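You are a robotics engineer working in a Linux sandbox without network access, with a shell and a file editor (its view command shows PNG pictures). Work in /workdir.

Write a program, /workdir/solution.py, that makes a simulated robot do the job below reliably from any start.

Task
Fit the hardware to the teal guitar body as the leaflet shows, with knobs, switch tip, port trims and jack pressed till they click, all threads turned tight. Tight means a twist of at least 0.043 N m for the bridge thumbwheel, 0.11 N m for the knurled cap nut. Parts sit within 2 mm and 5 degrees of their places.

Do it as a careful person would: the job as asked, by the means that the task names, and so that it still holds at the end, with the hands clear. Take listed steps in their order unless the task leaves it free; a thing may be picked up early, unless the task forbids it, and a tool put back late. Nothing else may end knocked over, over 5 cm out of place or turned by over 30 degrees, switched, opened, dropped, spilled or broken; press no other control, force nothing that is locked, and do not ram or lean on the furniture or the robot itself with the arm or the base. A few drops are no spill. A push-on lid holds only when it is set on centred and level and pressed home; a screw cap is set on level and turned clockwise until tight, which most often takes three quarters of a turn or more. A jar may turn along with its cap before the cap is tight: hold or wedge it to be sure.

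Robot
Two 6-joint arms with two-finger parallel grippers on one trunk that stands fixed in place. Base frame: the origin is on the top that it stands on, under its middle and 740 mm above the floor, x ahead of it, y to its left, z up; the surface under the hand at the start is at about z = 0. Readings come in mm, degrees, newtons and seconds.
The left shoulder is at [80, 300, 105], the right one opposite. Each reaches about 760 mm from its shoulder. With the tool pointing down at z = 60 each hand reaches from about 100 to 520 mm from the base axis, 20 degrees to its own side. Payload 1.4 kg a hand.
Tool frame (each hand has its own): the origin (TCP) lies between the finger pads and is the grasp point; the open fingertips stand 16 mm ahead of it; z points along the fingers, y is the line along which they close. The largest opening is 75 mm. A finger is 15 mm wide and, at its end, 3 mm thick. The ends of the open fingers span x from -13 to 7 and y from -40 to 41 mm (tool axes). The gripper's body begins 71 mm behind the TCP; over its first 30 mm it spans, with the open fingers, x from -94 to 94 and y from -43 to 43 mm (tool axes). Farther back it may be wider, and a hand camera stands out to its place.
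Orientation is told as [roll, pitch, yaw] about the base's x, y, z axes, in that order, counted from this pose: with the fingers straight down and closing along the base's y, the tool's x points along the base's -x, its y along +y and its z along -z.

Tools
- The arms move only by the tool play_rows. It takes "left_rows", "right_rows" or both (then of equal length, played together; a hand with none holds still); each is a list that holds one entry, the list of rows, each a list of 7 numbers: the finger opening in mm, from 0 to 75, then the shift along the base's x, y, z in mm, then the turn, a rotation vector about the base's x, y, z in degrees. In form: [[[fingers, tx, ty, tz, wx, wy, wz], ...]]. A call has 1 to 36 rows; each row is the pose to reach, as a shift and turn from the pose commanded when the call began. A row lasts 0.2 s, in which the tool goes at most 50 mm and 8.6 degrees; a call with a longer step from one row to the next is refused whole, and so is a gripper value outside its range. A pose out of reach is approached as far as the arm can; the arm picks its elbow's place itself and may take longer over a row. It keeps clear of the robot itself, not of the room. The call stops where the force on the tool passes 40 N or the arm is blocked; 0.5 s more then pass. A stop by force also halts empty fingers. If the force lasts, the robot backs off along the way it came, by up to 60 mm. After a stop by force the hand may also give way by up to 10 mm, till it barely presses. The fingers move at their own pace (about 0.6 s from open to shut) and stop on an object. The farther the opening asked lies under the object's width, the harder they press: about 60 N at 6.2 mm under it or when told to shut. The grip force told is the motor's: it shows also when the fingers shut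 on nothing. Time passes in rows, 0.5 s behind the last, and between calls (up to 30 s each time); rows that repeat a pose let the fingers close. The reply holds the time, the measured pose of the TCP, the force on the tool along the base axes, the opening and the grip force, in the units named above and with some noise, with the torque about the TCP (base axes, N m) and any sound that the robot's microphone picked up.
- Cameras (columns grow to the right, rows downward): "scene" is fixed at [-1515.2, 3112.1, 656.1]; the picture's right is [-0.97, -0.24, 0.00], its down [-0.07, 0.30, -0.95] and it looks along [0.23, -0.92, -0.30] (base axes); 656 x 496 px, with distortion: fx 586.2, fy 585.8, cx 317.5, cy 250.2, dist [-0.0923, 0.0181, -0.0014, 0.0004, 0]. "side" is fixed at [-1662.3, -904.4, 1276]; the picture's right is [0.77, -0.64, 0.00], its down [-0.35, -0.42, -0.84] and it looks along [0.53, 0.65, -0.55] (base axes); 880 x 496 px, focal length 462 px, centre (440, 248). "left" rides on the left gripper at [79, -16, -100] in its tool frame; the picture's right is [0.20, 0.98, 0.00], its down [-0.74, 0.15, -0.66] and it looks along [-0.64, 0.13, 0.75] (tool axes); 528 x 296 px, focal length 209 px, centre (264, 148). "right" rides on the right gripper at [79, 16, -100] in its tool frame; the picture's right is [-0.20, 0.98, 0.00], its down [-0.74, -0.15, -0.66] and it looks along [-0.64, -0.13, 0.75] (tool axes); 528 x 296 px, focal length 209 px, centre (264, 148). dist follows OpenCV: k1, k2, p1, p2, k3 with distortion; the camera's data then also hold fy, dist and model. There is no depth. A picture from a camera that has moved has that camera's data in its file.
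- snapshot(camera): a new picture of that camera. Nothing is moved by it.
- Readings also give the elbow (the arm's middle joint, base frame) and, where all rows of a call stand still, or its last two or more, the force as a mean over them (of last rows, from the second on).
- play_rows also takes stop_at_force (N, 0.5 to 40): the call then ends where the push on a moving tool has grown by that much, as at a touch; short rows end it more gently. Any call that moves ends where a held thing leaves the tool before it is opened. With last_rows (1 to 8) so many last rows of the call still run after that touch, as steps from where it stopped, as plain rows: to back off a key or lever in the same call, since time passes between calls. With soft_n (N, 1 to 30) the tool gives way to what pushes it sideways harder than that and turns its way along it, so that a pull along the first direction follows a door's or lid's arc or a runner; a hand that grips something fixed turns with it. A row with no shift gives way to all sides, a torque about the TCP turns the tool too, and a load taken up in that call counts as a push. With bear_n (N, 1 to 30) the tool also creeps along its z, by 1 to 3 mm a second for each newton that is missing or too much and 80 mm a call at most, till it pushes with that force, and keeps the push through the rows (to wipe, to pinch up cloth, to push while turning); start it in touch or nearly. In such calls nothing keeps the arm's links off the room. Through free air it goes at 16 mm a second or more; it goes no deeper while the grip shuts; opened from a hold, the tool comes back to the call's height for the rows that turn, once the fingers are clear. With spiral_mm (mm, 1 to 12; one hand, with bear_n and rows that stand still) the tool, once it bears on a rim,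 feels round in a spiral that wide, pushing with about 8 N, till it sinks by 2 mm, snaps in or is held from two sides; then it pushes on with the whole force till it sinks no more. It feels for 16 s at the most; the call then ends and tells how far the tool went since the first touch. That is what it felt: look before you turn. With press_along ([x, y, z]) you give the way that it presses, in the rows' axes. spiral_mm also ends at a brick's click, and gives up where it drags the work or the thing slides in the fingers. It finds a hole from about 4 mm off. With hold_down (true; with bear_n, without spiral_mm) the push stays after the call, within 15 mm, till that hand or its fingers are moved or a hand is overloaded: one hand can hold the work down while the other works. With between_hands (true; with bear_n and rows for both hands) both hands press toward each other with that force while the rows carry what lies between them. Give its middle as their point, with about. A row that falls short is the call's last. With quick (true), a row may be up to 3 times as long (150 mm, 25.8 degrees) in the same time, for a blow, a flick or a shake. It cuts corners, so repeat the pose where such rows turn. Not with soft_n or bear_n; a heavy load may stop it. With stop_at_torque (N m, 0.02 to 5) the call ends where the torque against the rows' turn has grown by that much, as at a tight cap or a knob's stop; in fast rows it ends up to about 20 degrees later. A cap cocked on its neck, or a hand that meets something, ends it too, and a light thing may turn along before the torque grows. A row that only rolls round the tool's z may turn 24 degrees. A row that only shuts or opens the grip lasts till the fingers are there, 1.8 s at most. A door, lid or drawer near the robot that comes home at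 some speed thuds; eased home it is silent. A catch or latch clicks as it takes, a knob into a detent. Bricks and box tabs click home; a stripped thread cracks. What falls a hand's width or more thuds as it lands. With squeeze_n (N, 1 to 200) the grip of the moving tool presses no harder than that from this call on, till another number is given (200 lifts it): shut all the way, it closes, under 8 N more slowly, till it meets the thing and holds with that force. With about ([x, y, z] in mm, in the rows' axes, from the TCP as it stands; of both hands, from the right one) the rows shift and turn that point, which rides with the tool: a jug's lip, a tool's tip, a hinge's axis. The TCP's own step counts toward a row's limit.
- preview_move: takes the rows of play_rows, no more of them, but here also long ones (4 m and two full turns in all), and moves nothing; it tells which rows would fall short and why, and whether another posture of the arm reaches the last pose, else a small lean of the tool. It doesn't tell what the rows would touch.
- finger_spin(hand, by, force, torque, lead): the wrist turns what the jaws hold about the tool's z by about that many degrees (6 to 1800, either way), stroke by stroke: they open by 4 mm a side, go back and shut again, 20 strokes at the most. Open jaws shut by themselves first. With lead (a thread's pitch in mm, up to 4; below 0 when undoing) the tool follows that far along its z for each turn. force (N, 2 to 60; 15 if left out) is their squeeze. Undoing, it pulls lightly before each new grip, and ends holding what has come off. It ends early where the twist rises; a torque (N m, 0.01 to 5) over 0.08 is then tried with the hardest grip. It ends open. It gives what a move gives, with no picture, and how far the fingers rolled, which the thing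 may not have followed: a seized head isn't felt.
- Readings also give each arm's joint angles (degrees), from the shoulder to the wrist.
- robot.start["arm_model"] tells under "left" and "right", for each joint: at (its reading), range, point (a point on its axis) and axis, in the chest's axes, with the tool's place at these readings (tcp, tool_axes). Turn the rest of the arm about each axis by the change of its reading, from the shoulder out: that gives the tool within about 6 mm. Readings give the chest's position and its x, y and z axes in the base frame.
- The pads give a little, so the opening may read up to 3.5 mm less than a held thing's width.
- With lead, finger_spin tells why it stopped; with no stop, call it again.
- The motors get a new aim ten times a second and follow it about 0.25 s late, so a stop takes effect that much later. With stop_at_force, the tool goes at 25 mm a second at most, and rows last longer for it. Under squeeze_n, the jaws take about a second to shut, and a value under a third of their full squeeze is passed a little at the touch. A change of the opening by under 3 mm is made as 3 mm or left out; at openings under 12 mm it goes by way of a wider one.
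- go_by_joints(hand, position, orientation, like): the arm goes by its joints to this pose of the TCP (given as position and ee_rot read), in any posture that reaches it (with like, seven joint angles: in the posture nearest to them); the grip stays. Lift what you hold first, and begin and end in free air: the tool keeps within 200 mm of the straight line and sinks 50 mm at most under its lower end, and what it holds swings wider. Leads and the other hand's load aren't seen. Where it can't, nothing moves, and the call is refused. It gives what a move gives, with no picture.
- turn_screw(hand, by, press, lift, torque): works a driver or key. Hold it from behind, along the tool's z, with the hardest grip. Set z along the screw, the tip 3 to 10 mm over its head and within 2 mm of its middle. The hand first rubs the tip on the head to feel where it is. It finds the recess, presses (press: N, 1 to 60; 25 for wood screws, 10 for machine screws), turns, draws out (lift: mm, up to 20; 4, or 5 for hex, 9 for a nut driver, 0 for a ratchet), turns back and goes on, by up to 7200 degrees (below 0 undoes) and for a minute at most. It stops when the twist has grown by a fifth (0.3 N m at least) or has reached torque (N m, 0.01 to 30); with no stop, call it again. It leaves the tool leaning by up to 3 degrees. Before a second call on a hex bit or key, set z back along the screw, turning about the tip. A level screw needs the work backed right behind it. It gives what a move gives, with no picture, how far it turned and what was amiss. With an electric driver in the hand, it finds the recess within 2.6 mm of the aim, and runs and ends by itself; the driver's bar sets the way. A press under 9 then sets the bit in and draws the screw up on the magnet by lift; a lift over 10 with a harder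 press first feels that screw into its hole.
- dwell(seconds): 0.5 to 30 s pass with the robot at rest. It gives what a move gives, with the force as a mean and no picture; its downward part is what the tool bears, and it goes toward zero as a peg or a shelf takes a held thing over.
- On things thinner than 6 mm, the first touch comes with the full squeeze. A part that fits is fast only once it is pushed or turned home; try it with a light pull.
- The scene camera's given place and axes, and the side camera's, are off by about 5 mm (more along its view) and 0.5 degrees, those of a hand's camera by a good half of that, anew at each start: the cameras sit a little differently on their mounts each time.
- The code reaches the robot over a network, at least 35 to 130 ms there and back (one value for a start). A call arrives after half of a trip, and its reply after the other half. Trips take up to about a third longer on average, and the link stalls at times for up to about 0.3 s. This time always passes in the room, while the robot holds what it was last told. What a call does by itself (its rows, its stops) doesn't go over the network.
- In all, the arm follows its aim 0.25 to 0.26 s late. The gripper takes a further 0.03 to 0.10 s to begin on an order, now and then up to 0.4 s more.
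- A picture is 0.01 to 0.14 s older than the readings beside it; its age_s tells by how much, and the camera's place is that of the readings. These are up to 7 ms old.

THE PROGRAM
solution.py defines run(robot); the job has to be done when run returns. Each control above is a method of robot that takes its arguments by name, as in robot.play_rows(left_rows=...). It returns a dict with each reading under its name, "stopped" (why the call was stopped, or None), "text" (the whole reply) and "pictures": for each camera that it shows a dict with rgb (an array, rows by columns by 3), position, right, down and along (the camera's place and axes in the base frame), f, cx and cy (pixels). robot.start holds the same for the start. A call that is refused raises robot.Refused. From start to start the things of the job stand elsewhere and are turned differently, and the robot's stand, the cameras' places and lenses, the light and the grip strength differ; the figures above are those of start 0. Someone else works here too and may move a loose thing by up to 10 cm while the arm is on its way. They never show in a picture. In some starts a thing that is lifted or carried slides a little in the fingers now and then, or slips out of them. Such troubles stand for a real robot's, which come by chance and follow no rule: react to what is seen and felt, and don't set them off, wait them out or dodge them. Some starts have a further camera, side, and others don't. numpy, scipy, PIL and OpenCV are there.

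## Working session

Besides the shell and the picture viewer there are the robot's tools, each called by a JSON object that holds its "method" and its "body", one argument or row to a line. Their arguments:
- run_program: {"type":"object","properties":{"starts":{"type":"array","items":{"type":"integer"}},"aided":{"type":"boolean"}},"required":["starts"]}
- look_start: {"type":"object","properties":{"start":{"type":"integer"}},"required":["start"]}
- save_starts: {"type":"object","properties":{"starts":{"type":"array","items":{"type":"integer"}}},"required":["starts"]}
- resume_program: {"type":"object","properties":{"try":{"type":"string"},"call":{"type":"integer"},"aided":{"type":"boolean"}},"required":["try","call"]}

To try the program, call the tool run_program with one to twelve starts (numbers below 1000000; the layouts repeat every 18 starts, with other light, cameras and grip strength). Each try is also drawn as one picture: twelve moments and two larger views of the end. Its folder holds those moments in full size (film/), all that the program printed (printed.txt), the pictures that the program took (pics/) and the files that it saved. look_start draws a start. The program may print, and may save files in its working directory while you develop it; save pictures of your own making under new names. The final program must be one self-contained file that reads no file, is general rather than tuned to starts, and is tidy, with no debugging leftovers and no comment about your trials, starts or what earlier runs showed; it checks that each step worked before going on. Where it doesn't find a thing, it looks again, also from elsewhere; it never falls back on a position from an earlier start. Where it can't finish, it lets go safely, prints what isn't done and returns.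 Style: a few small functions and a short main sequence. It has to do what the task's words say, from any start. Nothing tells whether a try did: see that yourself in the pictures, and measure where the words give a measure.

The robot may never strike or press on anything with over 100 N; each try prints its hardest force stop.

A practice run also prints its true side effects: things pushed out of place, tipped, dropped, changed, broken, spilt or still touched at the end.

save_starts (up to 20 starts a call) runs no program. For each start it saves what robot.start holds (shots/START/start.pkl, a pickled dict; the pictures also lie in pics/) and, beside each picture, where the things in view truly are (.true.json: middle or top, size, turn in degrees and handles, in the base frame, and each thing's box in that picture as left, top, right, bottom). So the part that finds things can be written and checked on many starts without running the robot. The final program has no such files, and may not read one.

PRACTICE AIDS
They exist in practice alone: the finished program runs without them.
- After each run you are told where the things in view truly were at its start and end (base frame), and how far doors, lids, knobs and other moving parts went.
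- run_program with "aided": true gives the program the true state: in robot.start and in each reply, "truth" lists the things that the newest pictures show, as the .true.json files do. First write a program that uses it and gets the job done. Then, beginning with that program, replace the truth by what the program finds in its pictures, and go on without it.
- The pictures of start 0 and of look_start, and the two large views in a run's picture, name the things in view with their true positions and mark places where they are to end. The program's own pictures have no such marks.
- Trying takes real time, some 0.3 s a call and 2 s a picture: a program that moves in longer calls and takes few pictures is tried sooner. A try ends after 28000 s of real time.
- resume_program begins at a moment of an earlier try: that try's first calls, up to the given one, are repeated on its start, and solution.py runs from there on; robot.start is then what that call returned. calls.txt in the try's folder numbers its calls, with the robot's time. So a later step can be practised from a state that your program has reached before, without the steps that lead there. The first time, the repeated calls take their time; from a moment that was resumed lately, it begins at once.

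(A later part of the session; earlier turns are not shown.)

```bash
cd /workdir; cat src/p5_scene.py
```

```text
# ------------------------------------------------------------------------------------ the bench

CORNER, EXTENT = np.array([-300, -1150]), np.array([1250, 2300])
FREE_RADIUS = 440
SIGHT = 500  # how far off a part can be made out
SURE = 0.7   # the share of its edges that proves a thing
FIXTURES = [drum(0, 0, 55, [0, 60], None), drum(0, 0, 32, [0, 800], None),
            *[piece for y in (300, -300) for piece in (block(60, y, 40, 105, 5, [0, 58], None),
                                                       drum(60, y, 55, [0, 165], None))]]


def cells(size):
    """The middles of the bench's cells of this size, as rows along x."""
    return (CORNER + size * (grid(*map(np.arange, EXTENT // size)) + 0.5)).reshape(*EXTENT // size, 2)


def disc(radius):
    return cv2.getStructuringElement(cv2.MORPH_ELLIPSE, (2 * radius + 1,) * 2)


class Terrain:
    """The heights of everything on the bench, with three widths of margin around it."""
    NARROW, WIDE, VERY_WIDE = range(3)

    def __init__(self, walls, solids):
        heights = np.kron(walls, np.ones((5, 5), np.float32))
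        for points in sorted(solids, key=lambda points: points[:, 2].max()):
            paint(heights, (points[:, 1::-1] - CORNER[::-1]) / 2, float(points[:, 2].max()))
        heights = np.maximum(heights, np.kron(walls, np.ones((5, 5), np.float32)))
        self.maps = [cv2.dilate(heights, disc(radius)) for radius in (1, 4, 20)]

    def clearance(self, points, margin):
        """How high the lowest of each set of points is above what lies under it."""
        index = np.clip((points[..., :2] - CORNER) // 2, 0, EXTENT // 2 - 1).astype(int)
        return (points[..., 2] - self.maps[margin][index[..., 0], index[..., 1]]).min(-1)


@dataclass(eq=False)
class Thing:
    """Something on the bench. Things that ride on one another share a place; loose parts have a rest."""
    kind: Kind
    place: Place
    offset: np.ndarray
    rest: Rest = None
    shape: list = None

    @property
    def pose(self):
        return self.place.pose @ self.offset


def clash(first, second):
    """Whether two things would stand on much the same ground, so that one of them is mistaken."""
    hulls = [hull_of(carry(thing.pose, thing.kind.points)[:, :2]) for thing in (first, second)]
    return (cv2.intersectConvexConvex(*hulls)[0] > 0.3 * min(map(cv2.contourArea, hulls))
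            or first.kind is second.kind and norm(step_to(first.pose, second.pose)[:2]) < 18)


def model_of(things):
    things = sorted(things, key=lambda thing: thing.kind is BODY or -thing.pose[2, 3] - thing.kind.height)
    return [(thing.shape or thing.kind.shape, thing.pose) for thing in things]


def things_at(rest, level):
    """The thing that rests at a level pose, and what it carries."""
    place = Place(level)
    riders = [Thing(kind, place, offset, UPRIGHTS[kind]) for kind, offset in PEGS if rest.kind is BOARD]
    return [Thing(rest.kind, place, rest.pose, rest), *riders]


def match_model(view, model, frame, doubt, reach=10):
    """Finds a model near where it is expected, given the doubt about the camera's pose."""
    distance, angle = 3 * doubt
    start = slide(view, model, frame[:3, 3], int(min(reach + view.f * np.radians(angle), 36)))
    lever = distance + np.radians(angle) * norm(frame[:3, 3] - view.camera[:3, 3])
    spread = 10 + lever, 10 + lever, 1 + lever, 0.3 + angle, 0.3 + angle, 3 + angle
    return fit(view, model, frame, spread, (10, 7, 5, 3, 2, 1.5) if angle > 1.5 else (4, 3, 2, 1.5, 1.5), start)


def best_covers(view, evidence, middle, patches, turns=1):
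    """The three level poses near a point in which flat patches, each with a weight, cover the most evidence."""
    pixels = view.project(middle + raised_to(grid(*[np.arange(-360, 361, 4)] * 2), 0))
    image = np.where(view.shows(pixels), view.at(evidence, pixels), 0).astype(np.float32).reshape(181, 181)
    trials = []
    for yaw in range(0, 360 // turns, 6):
        pattern = np.zeros((101, 101), np.float32)
        for points, weight in patches:
            paint(pattern, carry(flat(yaw=yaw), points)[:, 1::-1] / 4 + 50.5, weight)
        _, score, _, at = cv2.minMaxLoc(cv2.matchTemplate(image, pattern, cv2.TM_CCORR))
        trials.append((score, flat(*middle + (4 * at[1] - 160, 4 * at[0] - 160, 0), yaw)))
    return [T for _, T in sorted(trials, key=lambda trial: -trial[0])[:3]]


def seek_body(view, model, doubt):
    """Finds the guitar body anywhere in a picture, by what breaks its lacquer; gives its pose and the match."""
    teal = view.teal() & (view.hidden == 0)
    if teal.sum() < 1500:
        return np.eye(4), Match(np.eye(4))
    middle = view.on_level(np.median(np.argwhere(teal), 0)[::-1], BODY_TOP)
    patches = [(carry(T, piece.points), 0.3 if piece is BODY.shape[-1] else -1) for shape, T in model[::-1] for piece in shape[::-1]]
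    return max(((T, match_model(view, moved(T, model), T, np.maximum(doubt, (1, 0.6))))
                for T in best_covers(view, 2 * teal - 1, middle, patches)),
               key=lambda found: found[1].support * min(found[1].count, 300))


def seated(kind, T):
    """What shows of a part in a pose on or in the body."""
    return sunk(kind.shape, BODY_TOP - T[2, 3]) if T[2, 3] < BODY_TOP else kind.shape


def seek_fallen(view, kind, body, known, seats):
    """Finds a part that lies on the body: in one of these seats, flat on its top, or aslant. Gives a list of it, or none."""
    teal, best, found = view.teal(), 0.3, []
    odd = ~teal & ~view.wood() & (view.shadow(known, 1) == 0)
    evidence = 1.0 * odd * view.shadow(model_of([body]), 4) - teal
    guesses = [(UPRIGHTS[kind], seated(kind, T), T, (0.7, 0.7, 4, 1, 1, 1), 1.1) for T in seats]
    for rest in [rest for rest in RESTS if rest.kind is kind]:
        patches, half = [(points, 1) for points in solids_of([(kind.shape, rest.pose)])], flat(z=kind.height / 2)
        for T in best_covers(view, evidence, (half @ body.pose)[:3, 3], patches, rest.turns):
            T = inv(half) @ T @ rest.pose
            T = slide(view, [(kind.shape, T)], T[:3, 3], 10) @ T
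            guesses += [(rest, kind.shape, T, (6, 6, 0.01, 0.01, 0.01, 6), 1), (rest, kind.shape, T, (6, 6, 5, 10, 10, 6), 0.85)]
    for rest, shape, T, spread, trust in guesses:
        match = fit(view, [(shape, T)], pose(T[:3, 3]), spread, (7, 5, 4, 3, 2, 1.5, 1.5))
        T = match.move @ T
        merit = trust * match.support * ramp(view.stands_out([(shape, T)], ~odd), 0, 0.6) * ramp(match.count, 0, 70)
        note('fallen', kind.name, trust, T[:3, 3], tilt_of(T), match.support, match.count, view.stands_out([(shape, T)], ~odd), merit)  # dev
        if merit > best and view.shows(view.project(carry(T, kind.points))).mean() > 0.8:
            place = Place(flat(*T[:2, 3], BODY_TOP, yaw_of(T @ inv(rest.pose))))
            best, found = merit, [Thing(kind, place, inv(place.pose) @ T, rest, shape)]
    return found


def blobs(view, known):
    """The outlines of the whole, unexplained patches on the bench top; no part is green."""
    green = cv2.dilate(np.uint8(cv2.GaussianBlur(view.colour[..., 1], (0, 0), 1) < -0.22), disc(3))
    odd = cv2.morphologyEx(np.uint8(~view.bare) & ~green & ~view.shadow(known, 2), cv2.MORPH_CLOSE, disc(1))
    by_bench = cv2.dilate(np.uint8(view.bare), disc(2))
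    for outline in cv2.findContours(odd & ~view.hidden, cv2.RETR_EXTERNAL, cv2.CHAIN_APPROX_NONE)[0]:
        pixels = outline[:, 0] + 0.5
        if (cv2.contourArea(outline) > 25 and view.at(by_bench, pixels).mean() > 0.25
                and view.shows(pixels[:, None] + grid((-1, 1), (-1, 1)), 1).all()):
            yield hull_of((pixels[:, None] + grid((-0.2, 0.2), (-0.2, 0.2))).reshape(-1, 2))


def middle_of(hull):
    moments = cv2.moments(hull)
    return np.array([moments['m10'], moments['m01']]) / moments['m00']


def cover_with(view, hull, rest):
    """Lays a resting thing over a patch in all its turns; gives the overlaps and level poses, best first."""
    points = np.vstack([carry(thing.offset, thing.kind.points) for thing in things_at(rest, np.eye(4))])
    z, area, trials = points[:, 2].max() / 2, cv2.contourArea(hull), []
    middle = view.on_level(middle_of(hull), z)
    for yaw in np.arange(0, 360 / rest.turns, 5) if rest.turns < ROUND else [0]:
        level = flat(*middle[:2], 0, yaw)
        for _ in range(2):
            outline = hull_of(view.project(carry(level, points)))
            if not 0.4 < cv2.contourArea(outline) / area < 2.5:
                break
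            level = pose(middle - view.on_level(middle_of(outline), z)) @ level
        else:
            common = cv2.intersectConvexConvex(outline, hull)[0]
            trials.append((common / (area + cv2.contourArea(outline) - common), level))
    return sorted(trials, key=lambda trial: -trial[0])


def identify(view, hull, rests):
    """The things that a patch shows, or none."""
    best, found = 0.3, []
    if norm(view.on_level(middle_of(hull), 10) - view.camera[:3, 3]) > SIGHT - 20:
        return found
    patch = np.zeros_like(view.hidden)
    paint(patch, hull, 1)
    colour, glare = view.colour[patch > 0].mean(0), (view.rgb[patch > 0, 1] > 235).mean()
    for rest in rests:
        likeness = np.exp(-0.5 * norm((colour - COLOURS[rest.kind]) / (0.6, 0.2, 0.22 + glare)) ** 4)
        for overlap, level in cover_with(view, hull, rest)[:1] if likeness > best else []:
            for turn in (0, 180)[:(overlap > 0.5) * (1 + (rest.turns == 1))]:
                things = things_at(rest, level @ flat(yaw=turn))
                model = model_of(things)
                start = slide(view, model, level[:3, 3], 2 + int(np.sqrt(cv2.contourArea(hull)) * (1 - overlap)))
                match = fit(view, model, level, (9, 9, 0.01, 0.01, 0.01, 6), (4, 3, 2, 1.5), start)
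                note('cand', rest.kind.name, rest.turns, level[:2, 3], overlap, match.support, match.count, likeness, colour)  # dev
                if likeness * overlap * match.support > best:
                    best, found = likeness * overlap * match.support, things_at(rest, match.move @ things[0].place.pose)
                    found[0].place.merit = best
    return found


class Scene:
    """What is known of the bench: the things on it, where its top is bare, and the seats of parts that have fallen."""

    def __init__(self, gauges):
        self.gauges, self.things, self.empty_pegs, self.fallen = gauges, [], [], {}
        self.bare = np.zeros(EXTENT // 10, bool)

    def find(self, kind):
        return [thing for thing in self.things if thing.kind is kind]

    def loose(self, kind):
        return [thing for thing in self.find(kind) if thing.rest]

    def remove(self, things):
        self.things = [thing for thing in self.things if thing not in things]

    def take(self, thing):
        """Notes that a thing was picked up."""
        self.remove([thing])
        self.empty_pegs += [peg[1, 3] for _, peg in PEGS if np.array_equal(peg, thing.offset)]

    def lacking(self, kind):
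        return len(self.find(kind)) < STOCK.get(kind, sum(rider is kind for rider, _ in PEGS))

    def group(self, place):
        return [thing for thing in self.things if thing.place is place]

    def without(self, view, place):
        """A view that leaves out all but what is at a place, and the body under it."""
        others = [thing for thing in self.things if thing.place is not place]
        return view.behind(model_of(thing for thing in others if thing.kind is not BODY or place.first[2, 3] < BODY_TOP / 2))

    def sight(self, arm, view, place, level, match, seen):
        """Takes in that a picture shows a place at match.move @ level; only a clear sighting proves that it has moved far."""
        level = match.move @ level
        sighting = arm.joints, arm.ways, inv(level) @ view.camera, arm.gauge.weight(match)
        surprise, group = arm.gauge.surprise((place, *sighting)), self.group(place)
        note('sight', group[-1].kind.name, match.support, match.count, surprise, step_to(place.pose, level))  # dev
        if surprise > 6:
            if match.support < (SURE * (norm(step_to(place.pose, level)[:2]) > 12) if group[0].rest else 0.55):
                return
            place = Place(flat(*level[:2, 3], place.first[2, 3], yaw_of(level)))
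            for thing in group:
                thing.place = place
        arm.gauge.sightings.append((place, *sighting))
        place.merit, seen[place] = max(place.merit, 0.3), match.support

    def check_place(self, arm, view, place, seen):
        """Looks for the things of a place near where they are expected."""
        model, own, loose = model_of(self.group(place)), self.without(view, place), self.group(place)[0].rest
        farthest, fewest = (SIGHT, 20) if loose else (650, 150)
        if norm(place.pose[:3, 3] - view.camera[:3, 3]) < farthest and len(own.edges(model)[0]) >= fewest:
            match = match_model(own, model, place.pose, arm.gauge.camera_doubt(arm.joints))
            faint = loose and match.support > 0.3 and view.stands_out(moved(match.move, model), view.bare) > 0.6
            if (match.support > 0.45 or faint) and match.count >= fewest:
                self.sight(arm, view, place, place.pose, match, seen)
            else:  # dev
                note('unmatched', self.group(place)[-1].kind.name, match.support, match.count, view.stands_out(moved(match.move, model), view.bare))  # dev

    def check_body(self, arm, view, seen):
        """Looks for the body where it is expected, then all over the picture."""
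        model = [(BODY.shape, np.eye(4))]
        for body in self.find(BODY):
            self.check_place(arm, view, body.place, seen)
            model = moved(inv(body.pose), model_of(self.group(body.place)))
        if not seen:
            level, match = seek_body(view, model, arm.gauge.camera_doubt(arm.joints))
            if match.support > 0.55 and match.count > 220:
                self.things = self.things or [Thing(BODY, Place(level), np.eye(4))]
                self.sight(arm, view, self.find(BODY)[0].place, level, match, seen)

    def refine(self, arm, view, rounds=1):
        adjust(self.gauges, rounds)
        view.camera = arm.camera

    def update(self, arm, view):
        """Learns all that a picture shows, and refines the gauges by it; gives how well each place shows."""
        seen = {}
        self.check_body(arm, view, seen)
        self.refine(arm, view, 2)
        if arm.gauge.camera_doubt(arm.joints)[1] < 0.75:
            for place in dict.fromkeys(thing.place for thing in self.things if thing.rest):
                self.check_place(arm, view, place, seen)
            self.refine(arm, view)
            self.forget(view, seen)
            self.discover(arm, view, seen)
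            self.refine(arm, view)
            self.map_bare(view)
        return seen

    def forget(self, view, seen):
        """Doubts, and in the end forgets, the things in whose place a picture shows the bare bench."""
        for thing in [thing for thing in self.things if thing.rest and thing.place not in seen]:
            covered = view.shadow(model_of([thing]), 0) > 0
            if covered.sum() > 60 and view.shows(view.project(carry(thing.pose, thing.kind.points))).all():
                thing.place.merit *= 0.25 if view.bare[covered].mean() > 0.8 else 1
                if view.bare[covered].mean() > 0.8: note('gone', thing.kind.name, thing.pose[:2, 3], thing.place.merit)  # dev
        self.remove([thing for thing in self.things if thing.place.merit < 0.07])

    def admit(self, arm, view, things, seen):
        """Takes in newly identified things, unless something surer is known to lie there."""
        place = things[0].place
        match = match_model(view, model_of(things), place.pose, arm.gauge.camera_doubt(arm.joints), 1)
        rivals = [thing for thing in self.things if thing.rest and clash(thing, things[0])]
        if match.support < 0.33 or any(seen.get(rival.place, 0) > match.support - 0.07 for rival in rivals):
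            return
        for rival in rivals:
            rival.place.merit *= 0.9
        if all(rival.place.merit < place.merit or self.group(rival.place)[0].rest is things[0].rest for rival in rivals):
            note('new', things[0].kind.name, place.pose[:2, 3], yaw_of(place.pose), place.merit)  # dev
            self.remove([thing for rival in rivals for thing in self.group(rival.place)])
            self.things += things[:1] + [rider for rider in things[1:] if rider.offset[1, 3] not in self.empty_pegs]
            self.sight(arm, view, place, place.pose, match, seen)

    def discover(self, arm, view, seen):
        """Takes in what is new in a picture."""
        known = model_of(thing for thing in self.things if seen.get(thing.place, 0) >= SURE or not thing.rest)
        rests = [rest for rest in RESTS if rest.kind in STOCK or self.find(BOARD) and self.lacking(rest.kind)]
        for hull in blobs(view, known):
            self.bare &= norm(cells(10) - view.on_level(middle_of(hull), 0)[:2]) >= 16 * (cv2.contourArea(hull) > 60)
            if things := identify(view, hull, rests):
                self.admit(arm, view, things, seen)
        body = self.find(BODY)[0]
        for kind, seats in self.fallen.items():
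            if self.lacking(kind) and body.place in seen and not arm.load:
                known = model_of(thing for thing in self.things if thing is not body)
                self.things += seek_fallen(view, kind, body, known, seats)

    def map_bare(self, view):
        """The bench counts as bare where a picture shows it, and right around the known things."""
        points, known = raised_to(cells(10), 0), [(FIXTURES, np.eye(4)), *model_of(self.things)]
        pixels, depths, beside = view.project(points), view.depth(points), np.zeros(self.bare.shape, np.uint8)
        for solid in solids_of(known):
            paint(beside, (solid[:, 1::-1] - CORNER[::-1]) / 10, 1, 3)
        shown, explained = (view.at(cv2.erode(np.uint8(mask), disc(1)), pixels) > 0
                            for mask in (view.bare, view.bare | view.shadow(known, 3)))
        self.bare |= (shown | explained & (beside > 0)) & view.shows(pixels) & (depths > 50) & (depths < 650)

    def islands(self):
        """The patches that were never seen bare, short of those too large for a part."""
        _, labels, sizes, _ = cv2.connectedComponentsWithStats(cv2.morphologyEx(
            (~self.bare).astype(np.uint8), cv2.MORPH_OPEN, np.ones((2, 2))), connectivity=4)
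        return [cells(10)[labels == k] for k in range(1, len(sizes)) if max(sizes[k, 2:4]) < 34]

    def terrain(self, others=()):
        """Where the top was never seen bare, out of the arms' free ground, something tall is assumed; past its rim, a wall."""
        near = np.min([norm(cells(10) - shoulder[:2, 3]) for shoulder in SHOULDERS.values()], 0) < FREE_RADIUS
        unknown = cv2.medianBlur(np.uint8(~self.bare & ~near), 5)
        bench = np.zeros_like(unknown)
        paint(bench, np.argwhere(unknown == 0)[:, ::-1] + 0.5, 1)
        walls = np.minimum(90 + 20 * cv2.distanceTransform(unknown, cv2.DIST_L2, 3), 300)
        walls += np.minimum(60 * cv2.distanceTransform(1 - bench, cv2.DIST_L2, 3), 600)
        return Terrain(unknown * walls, [*solids_of([(FIXTURES, np.eye(4)), *model_of(self.things)]), *others])
```

```bash
cd /workdir; cat src/p6_arm.py src/p7_cell.py
```

```text
# ------------------------------------------------------------------------------------ the arms

SOFTNESS = np.array([0.13, 0.13, 0.13, 3.3, 3.3, 3.3])   # degrees that each joint yields to 1 N m
UNREAD_FLEX = 0.15                                       # mm that the tool seems to sink under 1 N
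LIFTS = np.outer((0, 5, 10, 16, 24, 35, 50), (0, -1, 0, 0, 0, 0))
SWERVES = np.random.default_rng(0).normal((0, -20, 0, 0, 0, 0), (20, 20, 25, 25, 20, 30), (200, 6))
DETOURS = [*LIFTS, *sorted(SWERVES, key=norm)]           # how far the joints leave the straight way at its middle
ALONG = np.linspace(0, 1, 80)
BENT = np.maximum(LOWEST, (-180, -180, 27, -180, -180, -180))   # the lower limits, with the elbow never straight


# The robot's left half, as its controller keeps off it: boxes with a round margin.
TRUNK = [((61, 208, 15), (61, 392, 15), 49), ((60, 300, 0), (60, 300, 129), 60),
         ((0, 0, 0), (0, 0, 900), 31), ((0, 0, 6), (0, 0, 6), 57)]


def off_trunk(points):
    """How far each set of points is from the robot's trunk."""
    points = np.where([0, 1, 0], abs(points), points)
    return np.min([norm(points - points.clip(least, most)).min(-1) - margin for least, most, margin in TRUNK], 0)


def read_pose(reply, name):
    T = flat(*reply[name + '_position'])
    T[:3, :3] = Rotation.from_euler('xyz', reply[name + '_ee_rot'], degrees=True).as_matrix()
    return T @ DOWN


def camera_pose(picture):
    T = flat(*picture['position'])
    T[:3, :3] = Rotation.from_matrix(np.array([picture[axis] for axis in ('right', 'down', 'along')]).T).as_matrix()
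    return T


@dataclass
class Load:
    """A part taken up from a rest; hold is its pose in the tool's frame, felt tells if a touch has confirmed that."""
    rest: Rest
    hold: np.ndarray
    width: float
    felt: bool = False

    @property
    def kind(self):
        return self.rest.kind


class Arm:
    """One arm. All poses that it takes and gives are true ones, as far as the gauge and the last look tell."""

    def __init__(self, robot, name):
        self.robot, self.name, self.side = robot, name, 1 if name == 'left' else -1
        mount = inv(read_pose(robot.start, name)) @ camera_pose(robot.start['pictures'][name])
        self.gauge = Gauge(SHOULDERS[name], mount)
        self.joints, self.ways, self.correction = np.zeros(6), np.zeros(6), np.eye(4)
        self.opening, self.load, self.clicks, self.cast = 75, None, 0, np.array([4.75, 0, 0])
        self.last_goal, self.shunned = np.zeros(6), []
        self.take(robot.start)

    def take(self, reply):
        self.reading, self.gap = read_pose(reply, self.name), reply[self.name + '_finger_gap']
        self.force, self.moment = np.array(reply[self.name + '_ft_force']), np.array(reply[self.name + '_moment'])
        self.clicks += any(sound in str(reply.get('heard')) for sound in ('snap', 'click'))
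        self.went_by(solve_joints(inv(self.gauge.shoulder) @ self.reading))

    def went_by(self, joints):
        """Follows which side of its play each joint is on."""
        self.ways, self.joints = np.clip(self.ways + (joints - self.joints) / 0.12, -1, 1), joints

    @property
    def tool(self):
        return self.correction @ self.gauge.frames(self.joints, self.ways)[-1, 0]

    @property
    def camera(self):
        return self.tool @ self.gauge.mount

    @property
    def part(self):
        return self.tool @ self.load.hold

    def view(self):
        """A new picture, with the hand itself left out."""
        view = View(self.robot.snapshot(camera=self.name)['pictures'][self.name], self.camera)
        if len(self.gauge.finger_sightings) < 8 and not self.load:
            self.see_fingers(view)
        view = view.behind([(hand_shape(self.gap), self.tool)], 2 if self.gauge.finger_sightings else 8)
        self.cast = view.balance(self.cast)
        return view

    def see_fingers(self, view):
        """Learns how the camera sits on the hand."""
        model = [(hand_shape(self.gap), self.tool)]
        match = fit(view, model, view.camera, (3, 3, 5, 0.3, 0.3, 0.3), (9, 6, 4, 3, 2, 1.5))
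        note('fingers', match.support, match.count, twist(inv(view.camera) @ match.move @ view.camera))  # dev
        if match.support > 0.5:
            self.gauge.finger_sightings.append((inv(match.move @ self.tool) @ view.camera, self.gauge.weight(match)))
            if not self.gauge.sightings:
                adjust([self.gauge], 3)
            view.camera = self.camera

    def play(self, steps, **options):
        """Plays shifts and turns from where the tool is; gives the reply."""
        rows = [[float(self.opening), *map(float, step)] for step in steps]
        try:
            reply = self.robot.play_rows(**{self.name + '_rows': [rows]}, **options)
        except self.robot.Refused as refusal:
            raise Trouble(f'a move was refused: {refusal}') from refusal
        self.take(reply)
        return reply

    def steps_by(self, path):
        return [step_to(self.reading, T) for T in self.gauge.shoulder @ chain(path)[-1]]

    def joints_for(self, tools):
        """The readings at which the tool will have these poses when it comes straight from here."""
        tools = inv(self.correction) @ tools
        ways = np.clip(self.ways + (self.gauge.joints_for(tools, self.ways) - self.joints) / 0.12, -1, 1)
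        return self.gauge.joints_for(tools, ways)

    def reach(self, tool, pace=12, **options):
        """Goes straight to a pose, by pace mm a row; gives the reply."""
        joints = self.joints_for(tool)
        if self.gauge.room(joints)[0] < 0:
            raise Trouble('a pose is out of reach')
        step = self.steps_by(joints)[0]
        count = int(min(max(norm(step[:3]) / pace, norm(step[3:]) / 5), 34)) + 1
        return self.play([step * min(k / count, 1) for k in range(1, count + 2)], **options)

    def rise(self, height):
        """Moves the command straight up or down, also while the tool presses on something."""
        self.check(self.reach(flat(z=height) @ self.tool, 6))

    def push(self, distance, lag=0, give=3.3):
        """Lowers the tool by distance, or until its lag behind the command has grown to give; gives the lag."""
        end = self.tool[2, 3] - distance
        while (left := self.tool[2, 3] - end) > 0.5 and lag < give - 0.7:
            step = max(min(left + 0.4, give - lag), 1.5)
            lag += step - self.tool[2, 3]
            self.rise(-step)
            lag = max(lag + self.tool[2, 3], -1)
            note('push', step, 'left', self.tool[2, 3] - end, 'lag', lag, self.force)  # dev
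        return lag

    def strained(self, tool, point, force):
        """The command under which the tool, held up in a pose, presses straight down at a point with a force."""
        joints = self.gauge.joints_for(inv(self.correction) @ tool, self.ways)[0]
        frames = self.gauge.frames(joints)[:6, 0]
        axes = np.einsum('jab,jb->ja', frames[:, :3, :3], AXES)
        joints = joints + SOFTNESS * (np.cross(point - frames[:, :3, 3], (0, 0, -force / 1000)) * axes).sum(1)
        return self.gauge.shoulder @ chain(joints)[-1][0]

    def press(self, point, most):
        """Presses down at a point, harder where nothing gives, up to a force or a click; then eases off."""
        start, clicks, force, command = self.tool, self.clicks, 7, self.reading

        def aim(height, push):
            target = self.strained(flat(z=self.tool[2, 3] - start[2, 3] + height) @ start, point, push)
            self.check(self.play([step_to(command, target) * share for share in (0.3, 0.6, 0.9, 1, 1)]))
            return target

        for _ in range(14):
            height = self.tool[2, 3]
            command = aim(-0.7, force)
            stalled = height - self.tool[2, 3] < 1.4
            note('press', force, self.tool[2, 3] - start[2, 3], step_to(start, self.tool)[:2], self.force, self.clicks - clicks)  # dev
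            if self.clicks > clicks or self.force[2] > 33 or stalled and force >= most:
                break
            force += 5 * stalled
        aim(1 + UNREAD_FLEX * force, 0)

    def settle(self, tool, tolerance=0.5, tries=5):
        """Goes to a pose and corrects till it is there."""
        size = np.inf
        for _ in range(tries):
            miss = step_to(self.tool, tool)
            before, size = size, norm(miss * (1, 1, 0.6, 0.8, 0.8, 0.8))
            if size < tolerance:
                break
            if size > max(4, 0.75 * before):
                raise Trouble(f'the {self.name} hand is held up')
            self.check(self.reach(stepped(self.tool, miss * (1 if size > 2 else 0.7))))

    def grip(self, opening, **options):
        self.opening = opening
        return self.play([np.zeros(6)], **options)

    def check(self, reply):
        if 'out of reach' in reply['text']:
            self.shunned.append(self.last_goal)
            raise Trouble(f'the {self.name} arm fell short')
        if reply['stopped']:
            raise Trouble(f"the {self.name} arm was stopped: {reply['stopped']}")
        if self.load and self.gap < self.load.width - 4:
            raise Trouble(f'the {self.load.kind.name} slipped out')

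    def above(self, joints, height):
        """The posture higher up: straight up where the arm can, else by its shoulder."""
        joints = np.ravel(joints)
        tool = self.gauge.frames(joints)[-1, 0]
        straight = self.gauge.joints_for(flat(z=height) @ tool)[0]
        lift = np.degrees(height / norm(tool[:2, 3] - self.gauge.shoulder[:2, 3]))
        return straight if self.gauge.room(straight) > 2 else joints - (0, lift, 0, 0, 0, 0)

    def clearances(self, terrain, joints, gaps, margin=Terrain.NARROW, loaded=True):
        """For each posture: how high the fingers with their load, and the rest of the arm, are above the terrain,
        and how far the hand is from the trunk."""
        frames, read = self.gauge.frames(joints), self.gauge.shoulder @ chain(joints)[-1]
        fingers, palm = finger_points(*np.ravel(gaps)), palm_points(-16 * self.side)
        aloof = off_trunk(read[:, None, :3, 3]) - 100
        close = read[aloof < 130]
        aloof[aloof < 130] = np.minimum(off_trunk(carry(close, fingers[::7])), off_trunk(carry(close, palm)) + 3)
        if self.load and loaded:
            fingers = np.vstack([fingers, carry(self.load.hold, self.load.kind.points[::3])])
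        links = np.concatenate([carry(frames[2], np.linspace(0, (245, 0, 60), 7)), carry(frames[4], [(0, 0, 0)])], 1)
        return (terrain.clearance(carry(frames[-1], fingers), margin),
                np.minimum(terrain.clearance(carry(frames[-1], palm), Terrain.WIDE),
                           terrain.clearance(links, Terrain.VERY_WIDE) - 40), aloof)

    def ways_to(self, goal):
        """Rows of joint angles that lead to a goal, each with the size of its detour; the straighter ones first."""
        ends, offsets = np.array([self.joints, goal]), self.gauge.state[0]
        least = np.minimum(np.maximum(BENT, LOWEST - offsets) + 3, ends.min(0))
        most = np.maximum(np.minimum(HIGHEST, HIGHEST - offsets) - 3, ends.max(0))
        for detour in DETOURS:
            share = ALONG ** 2 * (3 - 2 * ALONG) if detour.any() else ALONG
            arch = np.minimum(1.2 * np.sin(np.pi * ALONG), 1)
            path = np.clip(self.joints + np.outer(share, goal - self.joints) + np.outer(arch, detour), least, most)
            if chain(path * (0, 1, 1, 1, 1, 1))[4][8:-8, 0, 3].min() > 40:
                yield path, norm(detour)

    def path_to(self, terrain, goal, margin=25):
        """A way by the joints that keeps clear of everything, with no more of a detour than it needs."""
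        best, lowest = None, np.inf
        for path, detour in self.ways_to(goal):
            clear = np.array(self.clearances(terrain, path, max(self.gap, self.opening), Terrain.WIDE))
            first, last = clear[:, :1] - 4, clear[:, -1:] - 4
            needed = np.minimum(margin, np.minimum(first.clip(-4) + 150 * ALONG, last.clip(-4) + 150 * (1 - ALONG)))
            lack = (needed - clear).clip(0, 60).sum()
            if (clear > np.minimum(first, last).clip(None, 8)).all() and lack + 0.3 * detour < lowest:
                best, lowest = path, lack + 0.3 * detour
            if lack == 0:
                break
        if best is None:
            self.shunned.append(goal)
            raise Trouble('no free way was found')
        return best

    def follow(self, path, **options):
        """Moves along rows of joint angles, or till it is stopped; gives the last reply."""
        tools = chain(path)[-1]
        steps = twist(inv(tools[:-1]) @ tools[1:])
        rows = np.r_[0, np.cumsum(np.maximum(norm(steps[:, :3]) / 36, norm(steps[:, 3:]) / 6.8) + 1e-6)]
        count = int(rows[-1]) + 3
        at = np.interp(np.arange(1, count + 1), [0, 2, count - 2, count], [0, 1, rows[-1] - 1, rows[-1]]
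                       if count > 4 else np.array([0, 2, count - 2, count]) * rows[-1] / count)
        path = np.array([np.interp(at, rows, column) for column in path.T]).T
        for part in np.array_split(path, count // 23 + 1):
            steps = self.steps_by(part)
            for joints in part[:-1]:
                self.went_by(joints)
            reply = self.play([steps[0] / 2, *steps, steps[-1]], **options)
            if reply['stopped'] or 'out of reach' in reply['text']:
                break
        return reply

    def travel(self, terrain, goal):
        self.correction, self.last_goal = np.eye(4), goal
        self.check(self.follow(self.path_to(terrain, goal)))

    def pass_through(self, tools, **options):
        """Moves through a row of poses near the place last looked at; gives the last reply."""
        return self.follow(np.array([self.joints, *self.gauge.joints_for(inv(self.correction) @ tools, self.ways)]), **options)

    def lift(self, height):
        self.check(self.reach(self.correction @ self.gauge.frames(self.above(self.joints, height))[-1, 0]))

    def outlines(self):
        """The arm as solids that the other one has to keep off."""
        frames = self.gauge.frames(self.joints)[:, 0]
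        box = grid(*[(-45, 45)] * 3)
        return [carry(frames[-1], np.vstack([palm_points(0), finger_points(75)])),
                *[np.vstack([a[:3, 3] + box, b[:3, 3] + box]) for a, b in zip(frames[1:4], frames[2:5])]]


# ------------------------------------------------------------------------------------ looking around

SURVEY_CELLS = raised_to(grid(np.arange(40, 720, 25), np.arange(-1000, 1001, 25)), 10)


def near(T, radius):
    return ramp(norm(SURVEY_CELLS[:, :2] - T[:2, 3]), radius + 25, radius - 25)


def outlooks(arm, count=900):
    """Tool poses from which to look around, how well each shows each cell of the bench, and how fresh it is."""
    random, tools, covers = np.random.default_rng(0), [], []
    view = View(arm.robot.start['pictures'][arm.name], arm.gauge.mount).behind([(hand_shape(12), np.eye(4))], 14)
    while len(tools) < count:
        swing, radius, z, turn, tilt, bank = random.uniform((-70, 200, 120, -100, -35, -25), (100, 520, 260, 100, 30, 25))
        base = arm.gauge.shoulder @ flat(yaw=swing * arm.side)
        tool = aimed((*carry(base, (radius, 0, 0))[:2], z), swing * arm.side + turn, tilt, bank)
        if room_in(solve_joints(inv(arm.gauge.shoulder) @ tool)) > 8:
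            view.camera = tool @ arm.gauge.mount
            rays = SURVEY_CELLS - view.camera[:3, 3]
            shown = view.shows(view.project(SURVEY_CELLS), 22) & (view.depth(SURVEY_CELLS) > 50)
            tools.append(tool)
            covers.append(shown * ramp(norm(rays), 540, 260) * ramp(-rays[:, 2] / norm(rays), 0.3, 0.6))
    return np.array(tools), np.array(covers, np.float32), np.ones(count)


class Cell:
    """Both arms and what they know of the bench. One arm works at a time, the other is parked."""

    def __init__(self, robot):
        self.arms = [Arm(robot, name) for name in SHOULDERS]
        self.scene = Scene([arm.gauge for arm in self.arms])
        self.outlooks = {arm: outlooks(arm) for arm in self.arms}
        self.unseen, self.parked, self.fitted = np.ones(len(SURVEY_CELLS)), set(), {}

    @property
    def body(self):
        return self.scene.find(BODY)[0]

    @property
    def clicks(self):
        return sum(arm.clicks for arm in self.arms)

    def terrain(self, arm):
        """What an arm has to keep clear of, with the other one where it is parked."""
        return self.scene.terrain([solid for other in self.parked - {arm} for solid in other.outlines()])

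    def park(self, arm):
        if arm not in self.parked:
            arm.travel(self.terrain(arm), np.array([100 * arm.side, 0, 90, 70, 0, 0]))
            self.parked.add(arm)

    def travel(self, arm, joints):
        for other in self.arms:
            if other is not arm:
                self.park(other)
        self.parked.discard(arm)
        arm.travel(self.terrain(arm), joints)

    def look(self, arm):
        """Takes a picture and learns all that it shows; gives the view and the places seen."""
        arm.correction = np.eye(4)
        view = arm.view()
        around = view.behind([(arm.load.kind.shape, arm.part)], 5) if arm.load else view
        seen = self.scene.update(arm, around)
        view.camera = arm.camera
        note('look', arm.name, arm.joints, arm.gauge.camera_doubt(arm.joints), len(seen))  # dev
        dump(self, arm, view)  # dev
        return view, seen

    def look_out(self, arm, worth, least=0):
        """Looks from an outlook that is near and worth much, and more than least; gives the view."""
        tools, covers, fresh = self.outlooks[arm]
        joints, worth = arm.gauge.joints_for(tools), worth * fresh
        order = np.argsort(-worth * np.sqrt(arm.gauge.camera_doubt(joints)[1]) / (200 + norm(joints - arm.joints)))[:200]
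        clear = np.min(arm.clearances(self.terrain(arm), joints[order], 75, Terrain.WIDE), 0)
        for best in order[(clear > 55) & (arm.gauge.room(joints[order]) > 3) & (worth[order] > least)][:5]:
            fresh[best] *= 0.2
            try:
                arm.opening = arm.opening if arm.load else 75 if len(arm.gauge.finger_sightings) < 4 else 12
                self.travel(arm, joints[best])
            except Trouble:
                continue
            view, _ = self.look(arm)
            self.unseen *= 1 - 0.95 * covers[best]
            return view
        return None

    def look_at(self, arm, wanted, least=0):
        return self.look_out(arm, self.outlooks[arm][1] @ wanted, least)

    def find_body(self):
        teal = np.zeros(len(SURVEY_CELLS))
        for arm in [self.arms[k // 3 % 2] for k in range(18)]:
            view = self.look_at(arm, (self.unseen + 0.1) * (SURVEY_CELLS[:, 0] > 150) + 20 * teal)
            if self.scene.find(BODY):
                return arm
            if view:
                pixels = view.project(SURVEY_CELLS)
                teal = np.where(view.shows(pixels), view.at(view.teal(), pixels), teal)
        raise Trouble('the guitar body was not found')

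    def sweep(self, arm, wanted, least, done=lambda: False):
        """Looks over those of the wanted cells that were not seen lately."""
        for _ in range(14):
            if done() or not self.look_at(arm, self.unseen * wanted, least):
                break

    def study_islands(self, done, around, radius):
        """Looks at each unexplained patch within a radius so that all of it is in the picture."""
        tried = np.zeros((0, 2))
        while not done() and len(tried) < 16:
            choices = []
            for island in self.scene.islands():
                tries = (norm(tried - island.mean(0)) < 50).sum()
                wanted = (norm(SURVEY_CELLS[:, None, :2] - island).min(1) < 20) & (near(around, radius + 40) > 0)
                for arm in self.arms if tries < 3 and wanted.any() else []:
                    worth = self.outlooks[arm][1][:, wanted].min(1)
                    urge = worth.max() * min(len(island), 12) * 0.3 ** tries * (1 if arm in self.parked else 2)
                    choices.append((urge, arm, worth, island.mean(0)))
            if not choices:
                break
            _, arm, worth, middle = max(choices, key=lambda choice: choice[0])
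            note('island', middle, worth.max())  # dev
            tried = np.vstack([tried, middle])
            self.look_out(arm, worth ** 2)

    def survey(self):
        """Finds the body, gauges each arm by it, and looks the bench over."""
        first = self.find_body()
        self.unseen[:] = 1
        for arm in sorted(self.arms, key=lambda arm: arm is not first):
            for _ in range(10):
                if sum(sighting[0] is self.body.place for sighting in arm.gauge.sightings) < 5:
                    self.look_at(arm, near(self.body.pose, 130))
            self.sweep(arm, near(self.body.pose, 680) * (0.2 + 0.8 * (SURVEY_CELLS[:, 1] * arm.side > 0)), 5)
        self.study_islands(lambda: not any(map(self.scene.lacking, STOCK)), self.body.pose, 900)

    def look_around(self, around, radius, done=lambda: False):
        """Looks anew at the bench within a radius of a pose, and at its unexplained patches."""
        self.unseen[:] = 1
        for arm in sorted(self.arms, key=lambda arm: (arm in self.parked, -arm.side * around[1, 3])):
            self.sweep(arm, near(around, radius), 4, done)
        self.study_islands(done, around, radius)

    def search(self, kind, around):
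        """Makes sure that a loose thing of a kind is known: if none is, looks in ever wider circles around a pose."""
        for radius in (130, 330, 1500):
            if not self.scene.loose(kind):
                self.look_around(around, radius, lambda: bool(self.scene.loose(kind)))
        if not self.scene.loose(kind):
            raise Trouble(f'no {kind.name} was found')
```

```bash
cd /workdir; cat src/p8a_plan.py src/p9_main.py
```

```text
# ------------------------------------------------------------------------------------ planning

TILTS = (0, 7, 14, 21, 28, 34, 39, 43, 47, 50, 54, -10, -20, -28, -35, -41)
SKEWS = (15, -15, 28, -28, 38, -38, 50, -50, 62, -62)   # closing fingers turn a flat-sided part by this much
NO_WAY = 1e6


def turned(T, turns):
    return np.array([T @ flat(yaw=yaw) for yaw in np.arange(turns) * 360 / turns])


def opened(width, by):
    return np.minimum(width + by, 75)


def holds_of(grips, lying=np.eye(4), skew=0):
    """The ways to hold a resting part: its poses in the tool's frame, its widths there, and their costs."""
    rows = [(inv(aimed(grip.point, grip.heading + skew, tilt) @ flat(-np.clip(tilt / 4, -4, 4.5), 0, -FINGERTIP)) @ lying,
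             grip.width, grip.cost) for grip in grips for tilt in TILTS]
    return [np.array(column) for column in zip(*rows)]


def costs_at(arm, terrain, tools, gaps, headroom):
    """How hard it is for an arm to be at each of these poses, and above them, with the fingers at these openings."""
    joints, higher = (arm.gauge.joints_for(flat(z=z) @ tools) for z in (0, headroom))
    room, lean = np.minimum(arm.gauge.room(joints), arm.gauge.room(higher)), 180 - tilt_of(tools)
    fingers, palm, aloof = arm.clearances(terrain, joints, gaps, loaded=False)
    snug = terrain.clearance(carry(tools, finger_points(gaps[-1] + 6)[::2]), Terrain.NARROW) < -1.5
    return (0.3 * lean + 0.02 * lean ** 2 + 70 * ramp(room, 18, 0) ** 2 + 30 * snug + 40 * ramp(palm, 25, 0)
            + 150 * ramp(aloof, 28, -2) ** 2 + sum(80 * np.exp(-(norm(joints - goal) / 20) ** 2) for goal in arm.shunned)
            + NO_WAY * ((room < 1.5) | (fingers < -1.5) | (palm < 3) | (aloof < -2)))


def costs_of(arm, terrain, parts, holds, widths, opens, headroom=12):
    """The costs of having a part at each of these poses in each of these holds, with the fingers opened by so much."""
    tools = parts[:, None] @ inv(holds)
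    costs = np.full(tools.shape[:2], NO_WAY)
    likely = (tilt_of(tools) > 118) & (abs(tools[..., 2, 1]) < 0.5) & (room_in(solve_joints(inv(arm.gauge.base) @ tools)) > 1)
    for width in set(widths):
        if (index := likely & (widths == width)).any():
            costs[index] = costs_at(arm, terrain, tools[index], opened(width, np.array(opens)), headroom)
    return costs


def slant_of(arm, parts, holds):
    """How flatly the hand's camera looks at a held part: run over drop."""
    rays = (parts[:, None] @ inv(holds) @ arm.gauge.mount - parts[:, None])[..., :3, 3]
    return norm(rays[..., :2]) / np.maximum(rays[..., 2], 20)


def free_stops(terrain, rest):
    """Poses in which a part could rest on the bench with room for the fingers, in all turns at each spot."""
    spots = raised_to(grid(np.arange(60, 500, 36), np.arange(-720, 721, 36)), 0)
    around = raised_to(grid(*[np.linspace(-1, 1, 7)] * 2), 0)
    around = around[norm(around) < 1.1] * (rest.kind.radius + 14)
    spots = spots[terrain.clearance(spots[:, None] + around, Terrain.WIDE) > -0.5]
    spots = spots[np.random.default_rng(0).permutation(len(spots))[:110]]
    return np.concatenate([turned(flat(*spot), ROUND) @ rest.pose for spot in spots])


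@dataclass
class Plan:
    """A move of a thing by an arm: the open tool's pose in the thing's frame, the load, and where that goes."""
    cost: float
    arm: Arm
    thing: Thing
    stance: np.ndarray
    gap: float
    load: Load
    target: np.ndarray = None
    direct: bool = False

    def to(self, targets, costs, direct):
        return replace(self, cost=self.cost + costs.min(), target=targets[costs.argmin()], direct=direct)


def plans_to_take(arm, terrain, thing, skews=()):
    """For each hold the easiest way to take a thing in it, as yet with nowhere to go."""
    rest, doubt, options = thing.rest, 200 * ramp(thing.place.merit, 0.3, 0.1), []
    sources = turned(thing.pose @ inv(rest.pose), rest.turns) @ rest.pose
    holds, widths, extras = holds_of(rest.grips, rest.pose)
    for skew in (0, *skews):
        loose, by = holds_of(rest.grips, rest.pose, skew)[0], 75 if skew else 13
        slewing = 80 + 2 * abs(skew) + 2 * widths * abs(np.tan(np.radians(skew))) if skew else 0
        costs, gaps = costs_of(arm, terrain, sources, loose, widths, [by]) + extras + slewing + doubt, opened(widths, by)
        stances = inv(thing.pose) @ sources[costs.argmin(0)] @ inv(loose)
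        options.append([Plan(cost, arm, thing, stance, gap, Load(rest, hold, width))
                        for cost, stance, gap, hold, width in zip(costs.min(0), stances, gaps, holds, widths)])
    return [min(plans, key=lambda plan: plan.cost) for plans in zip(*options)]


def plans_by_stops(terrains, things, puts):
    """Moves to spots from where a part is brought on more easily; puts holds each arm's costs of that for each hold."""
    rest = things[0].rest
    stops, (holds, widths, extras) = free_stops([*terrains.values()][0], rest), holds_of(rest.grips, rest.pose)

    @cache
    def at_stops(arm, index):
        return costs_of(arm, terrains[arm], stops, holds[[index]], widths[[index]], [13])[:, 0]

    onward = np.min([at_stops(arm, index) + extras[index] + costs[index]
                     for arm, costs in puts.items() for index in np.argsort(costs)[:12]], 0)
    onward = np.tile(onward.reshape(-1, rest.turns, ROUND // rest.turns).min(1), rest.turns).ravel()
    onward += 60 + 25 * ramp(stops[:, 0, 3], 150, 60)
    for arm, terrain in terrains.items():
        for thing in things:
            takes = plans_to_take(arm, terrain, thing, SKEWS * (rest.turns == 2))
            yield from (takes[index].to(stops, at_stops(arm, index) + onward, False)
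                        for index in np.argsort([plan.cost for plan in takes])[:16] if takes[index].cost < NO_WAY)


def plan_move(cell, things, goals, headroom, any_grip=False):
    """The easiest move that takes one of these parts, which rest alike, to one of the goals or else on the way there."""
    holds, widths, extras = holds_of(things[0].rest.grips, things[0].rest.pose)
    terrains = {arm: cell.terrain(arm) for arm in cell.arms}
    barred = NO_WAY * (extras >= OFF_CENTRE) * (not any_grip)
    puts = {arm: 1.5 * costs_of(arm, terrains[arm], goals, holds, widths, (4, 9), headroom) + barred
            + 35 * np.maximum(slant_of(arm, goals, holds) - 0.84, 0) for arm in cell.arms}
    plans = [plan.to(goals, costs, True) for arm in cell.arms for thing in things
             for plan, costs in zip(plans_to_take(arm, terrains[arm], thing), puts[arm].T)]
    if min(plan.cost for plan in plans) > 110:
        plans += plans_by_stops(terrains, things, {arm: costs.min(0) for arm, costs in puts.items()})
    return min(plans, key=lambda plan: plan.cost)


def cost_to_take(cell, thing):
    return min(plan.cost for arm in cell.arms for plan in plans_to_take(arm, cell.terrain(arm), thing))


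SWEEP, RUN_UP = 80, 22   # how far a held ring sweeps sideways, and how far it first slides in lengthwise


def plan_sweep(cell, thing):
    """The move of a pickup ring to beside a small part, from where its long side can sweep that within reach."""
    terrain, radius, goals = cell.scene.terrain(), thing.kind.radius, []
    for side in (1, -1):
        lane = grid(np.arange(-50 - radius, SWEEP + radius, 5), side * np.arange(12, -80 - RUN_UP, -5), [0])
        goals += [turned(way @ flat(-27 - radius, (-33 - RUN_UP) * side, 3), 2) for way in turned(thing.pose, ROUND)
                  if carry(way, (SWEEP, 0, 0))[0] > 60
                  and terrain.clearance(carry(way, lane[norm(lane) > radius + 6]), Terrain.NARROW) > -1
                  and cost_to_take(cell, *things_at(thing.rest, way @ flat(SWEEP - 4))) < 150]
    plan = goals and plan_move(cell, cell.scene.loose(RING), np.concatenate(goals), 25, any_grip=True)
    if not plan or plan.cost >= NO_WAY:
        raise Trouble(f'a {thing.kind.name} is out of reach')
    return plan


def plan_shove(cell, thing):
    """The arm, the pose of its shut fingers and the shift that best push a hemmed-in part into the open."""
    holds, widths, _ = holds_of([Grip((0, 0, 2), heading, 0) for heading in range(0, 360, 30)])
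    before, level, options = {arm: cell.terrain(arm) for arm in cell.arms}, thing.place.pose, [(NO_WAY,)]
    cell.scene.remove([thing])
    after = {arm: cell.terrain(arm) for arm in cell.arms}
    for way in turned(level, ROUND):
        outline = raised_to(carry(inv(way) @ thing.pose, thing.kind.points)[:, :2], 1)
        back = outline[outline[:, 0] < outline[:, 0].min() + 1.5].mean(0)
        for length in (30, 55, 80):
            lane = 0.85 * outline[::3] + grid(np.arange(10, length + 1, 5), [0], [0])[:, None]
            if after[cell.arms[0]].clearance(carry(way, lane), Terrain.NARROW).min() < 0:
                break
            tips = np.array([way @ flat(back[0] - 10 + along, back[1]) for along in np.linspace(0, length + 6, 5)])
            onward = min(cost_to_take(cell, *things_at(thing.rest, pose(length * way[:3, 0]) @ level)), 400) + length
            for arm in cell.arms:
                costs = np.maximum(costs_of(arm, before[arm], tips[:1], holds, widths, [0]),
                                   costs_of(arm, after[arm], tips, holds, widths, [0])).max(0)
                options.append((costs.min() + onward, arm, tips[0] @ inv(holds[costs.argmin()]), (length + 6) * way[:3, 0]))
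    cell.scene.things.append(thing)
    cost, *shove = min(options, key=lambda option: option[0])
    note('SHOVE', thing.kind.name, cost, shove[2:])  # dev
    if cost >= NO_WAY:
        raise Trouble(f'the {thing.kind.name} is out of reach')
    return shove


def plan_aside(cell, arm):
    """A near pose on the bench in which the held part can be put down."""
    terrain = cell.terrain(arm)
    stops = free_stops(terrain, arm.load.rest)
    costs = costs_of(arm, terrain, stops, arm.load.hold[None], np.array([arm.load.width]), [13])[:, 0]
    return stops[np.argmin(costs + 0.1 * norm(stops[:, :3, 3] - arm.part[:3, 3]))]


STRIDE = 4   # degrees between neighbouring stances


def stances(cell, T, grip, by):
    """For each arm and tilt: the tool's poses for a grip, clockwise round the upright axis of T, and their costs."""
    holds, widths, _ = holds_of([grip])
    parts = turned(T, 360 // STRIDE)[::-1]
    for arm in cell.arms:
        costs = costs_of(arm, cell.terrain(arm), parts, holds, widths, [by])
        yield from ((arm, parts @ inv(hold), column) for hold, column in zip(holds, costs.T))


def plan_tap(cell, top):
    """The arm and the tool's pose with which the shut fingers best press on a point."""
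    arm, tools, costs = min(stances(cell, top, Grip((0, 0, 1), 0, 0), 0), key=lambda stance: stance[2].min())
    if costs.min() >= NO_WAY:
        raise Trouble('there is no room to press')
    return arm, tools[costs.argmin()]


def plan_stroke(cell, thing):
    """The arm and the row of tool poses that make the longest easy stroke on a nut."""
    runs = []
    for arm, tools, costs in stances(cell, thing.pose, thing.kind.grips[0], 9):
        for first in range(len(costs)):
            index = np.arange(first, first + 200 // STRIDE) % len(costs)
            index = index[:np.argmax(np.r_[costs[index], NO_WAY] > 150)]
            runs.append((np.sum(1 / (1 + costs[index] / 60)), arm, tools[index]))
    _, arm, tools = max(runs, key=lambda run: run[0])
    if len(tools) < 5:
        raise Trouble(f'there is no room to turn the {thing.kind.name}')
    return arm, tools


# ------------------------------------------------------------------------------------ the job

PICKUP_SEATS = [Seat(kind, None, flat(*at, -10, 90), 10, 2.5, Fitting) for kind, at in zip((BLACK, SILVER), CAVITIES)]
PANEL_SEAT = Seat(PANEL, None, flat(*SLOT, -18), 18, 2.5, Fitting)
SEATS = [
    *PICKUP_SEATS,
    *[Seat(RING, seat, flat(z=10), seat.kind.height - 10, 2.5, Fitting) for seat in PICKUP_SEATS],
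    Seat(TAILPIECE, None, flat(0, STUDS[0][1], 3.3, 90), 16.7, 2.5, Fitting),
    *[Seat(NUT, None, flat(*at, 11.2), 8.8, 7.4, Thread) for at in STUDS],
    *[Seat(WHEEL, None, flat(*at, 2.2), 17.8, 5.5, Thread) for at in POSTS],
    Seat(BRIDGE, None, flat(0, POSTS[0][1], 7.8, 90), 12.2, 2.5, Fitting),
    PANEL_SEAT,
    Seat(TIP, PANEL_SEAT, flat(*LEVER, 28), 9, 6.3, PushFit),
    *[Seat(KNOB, PANEL_SEAT, flat(*at, 22.3), 12.4, 9.4, PushFit) for at in SHAFTS],
    Seat(JACK, None, flat(*JACK_HOLE, -21), 21, 14, PushFit, 6),
    Seat(LARGE_TRIM, None, flat(*LARGE_PORT, -12), 12, 9, PushFit, 5),
    *[Seat(SMALL_TRIM, None, flat(*at, -12), 12, 9, PushFit, 5) for at in SMALL_PORTS]]


def run(robot):
    cell, unsure = Cell(robot), []
    try:
        cell.survey()
        gather(cell)
        for seat in SEATS:
            if not fit_part(cell, seat):
                unsure.append(seat.kind.name)
    except Trouble as trouble:
        print(f'Stopped: {trouble}.')
    for arm in cell.arms:
        free_hand(cell, arm)
        with suppress(Trouble):
            cell.park(arm)
    undone = [seat.kind.name for seat in SEATS if seat not in cell.fitted]
    print(f"Not fitted: {', '.join(undone) or 'nothing'}. Fitted but not confirmed: {', '.join(unsure) or 'nothing'}.")
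```

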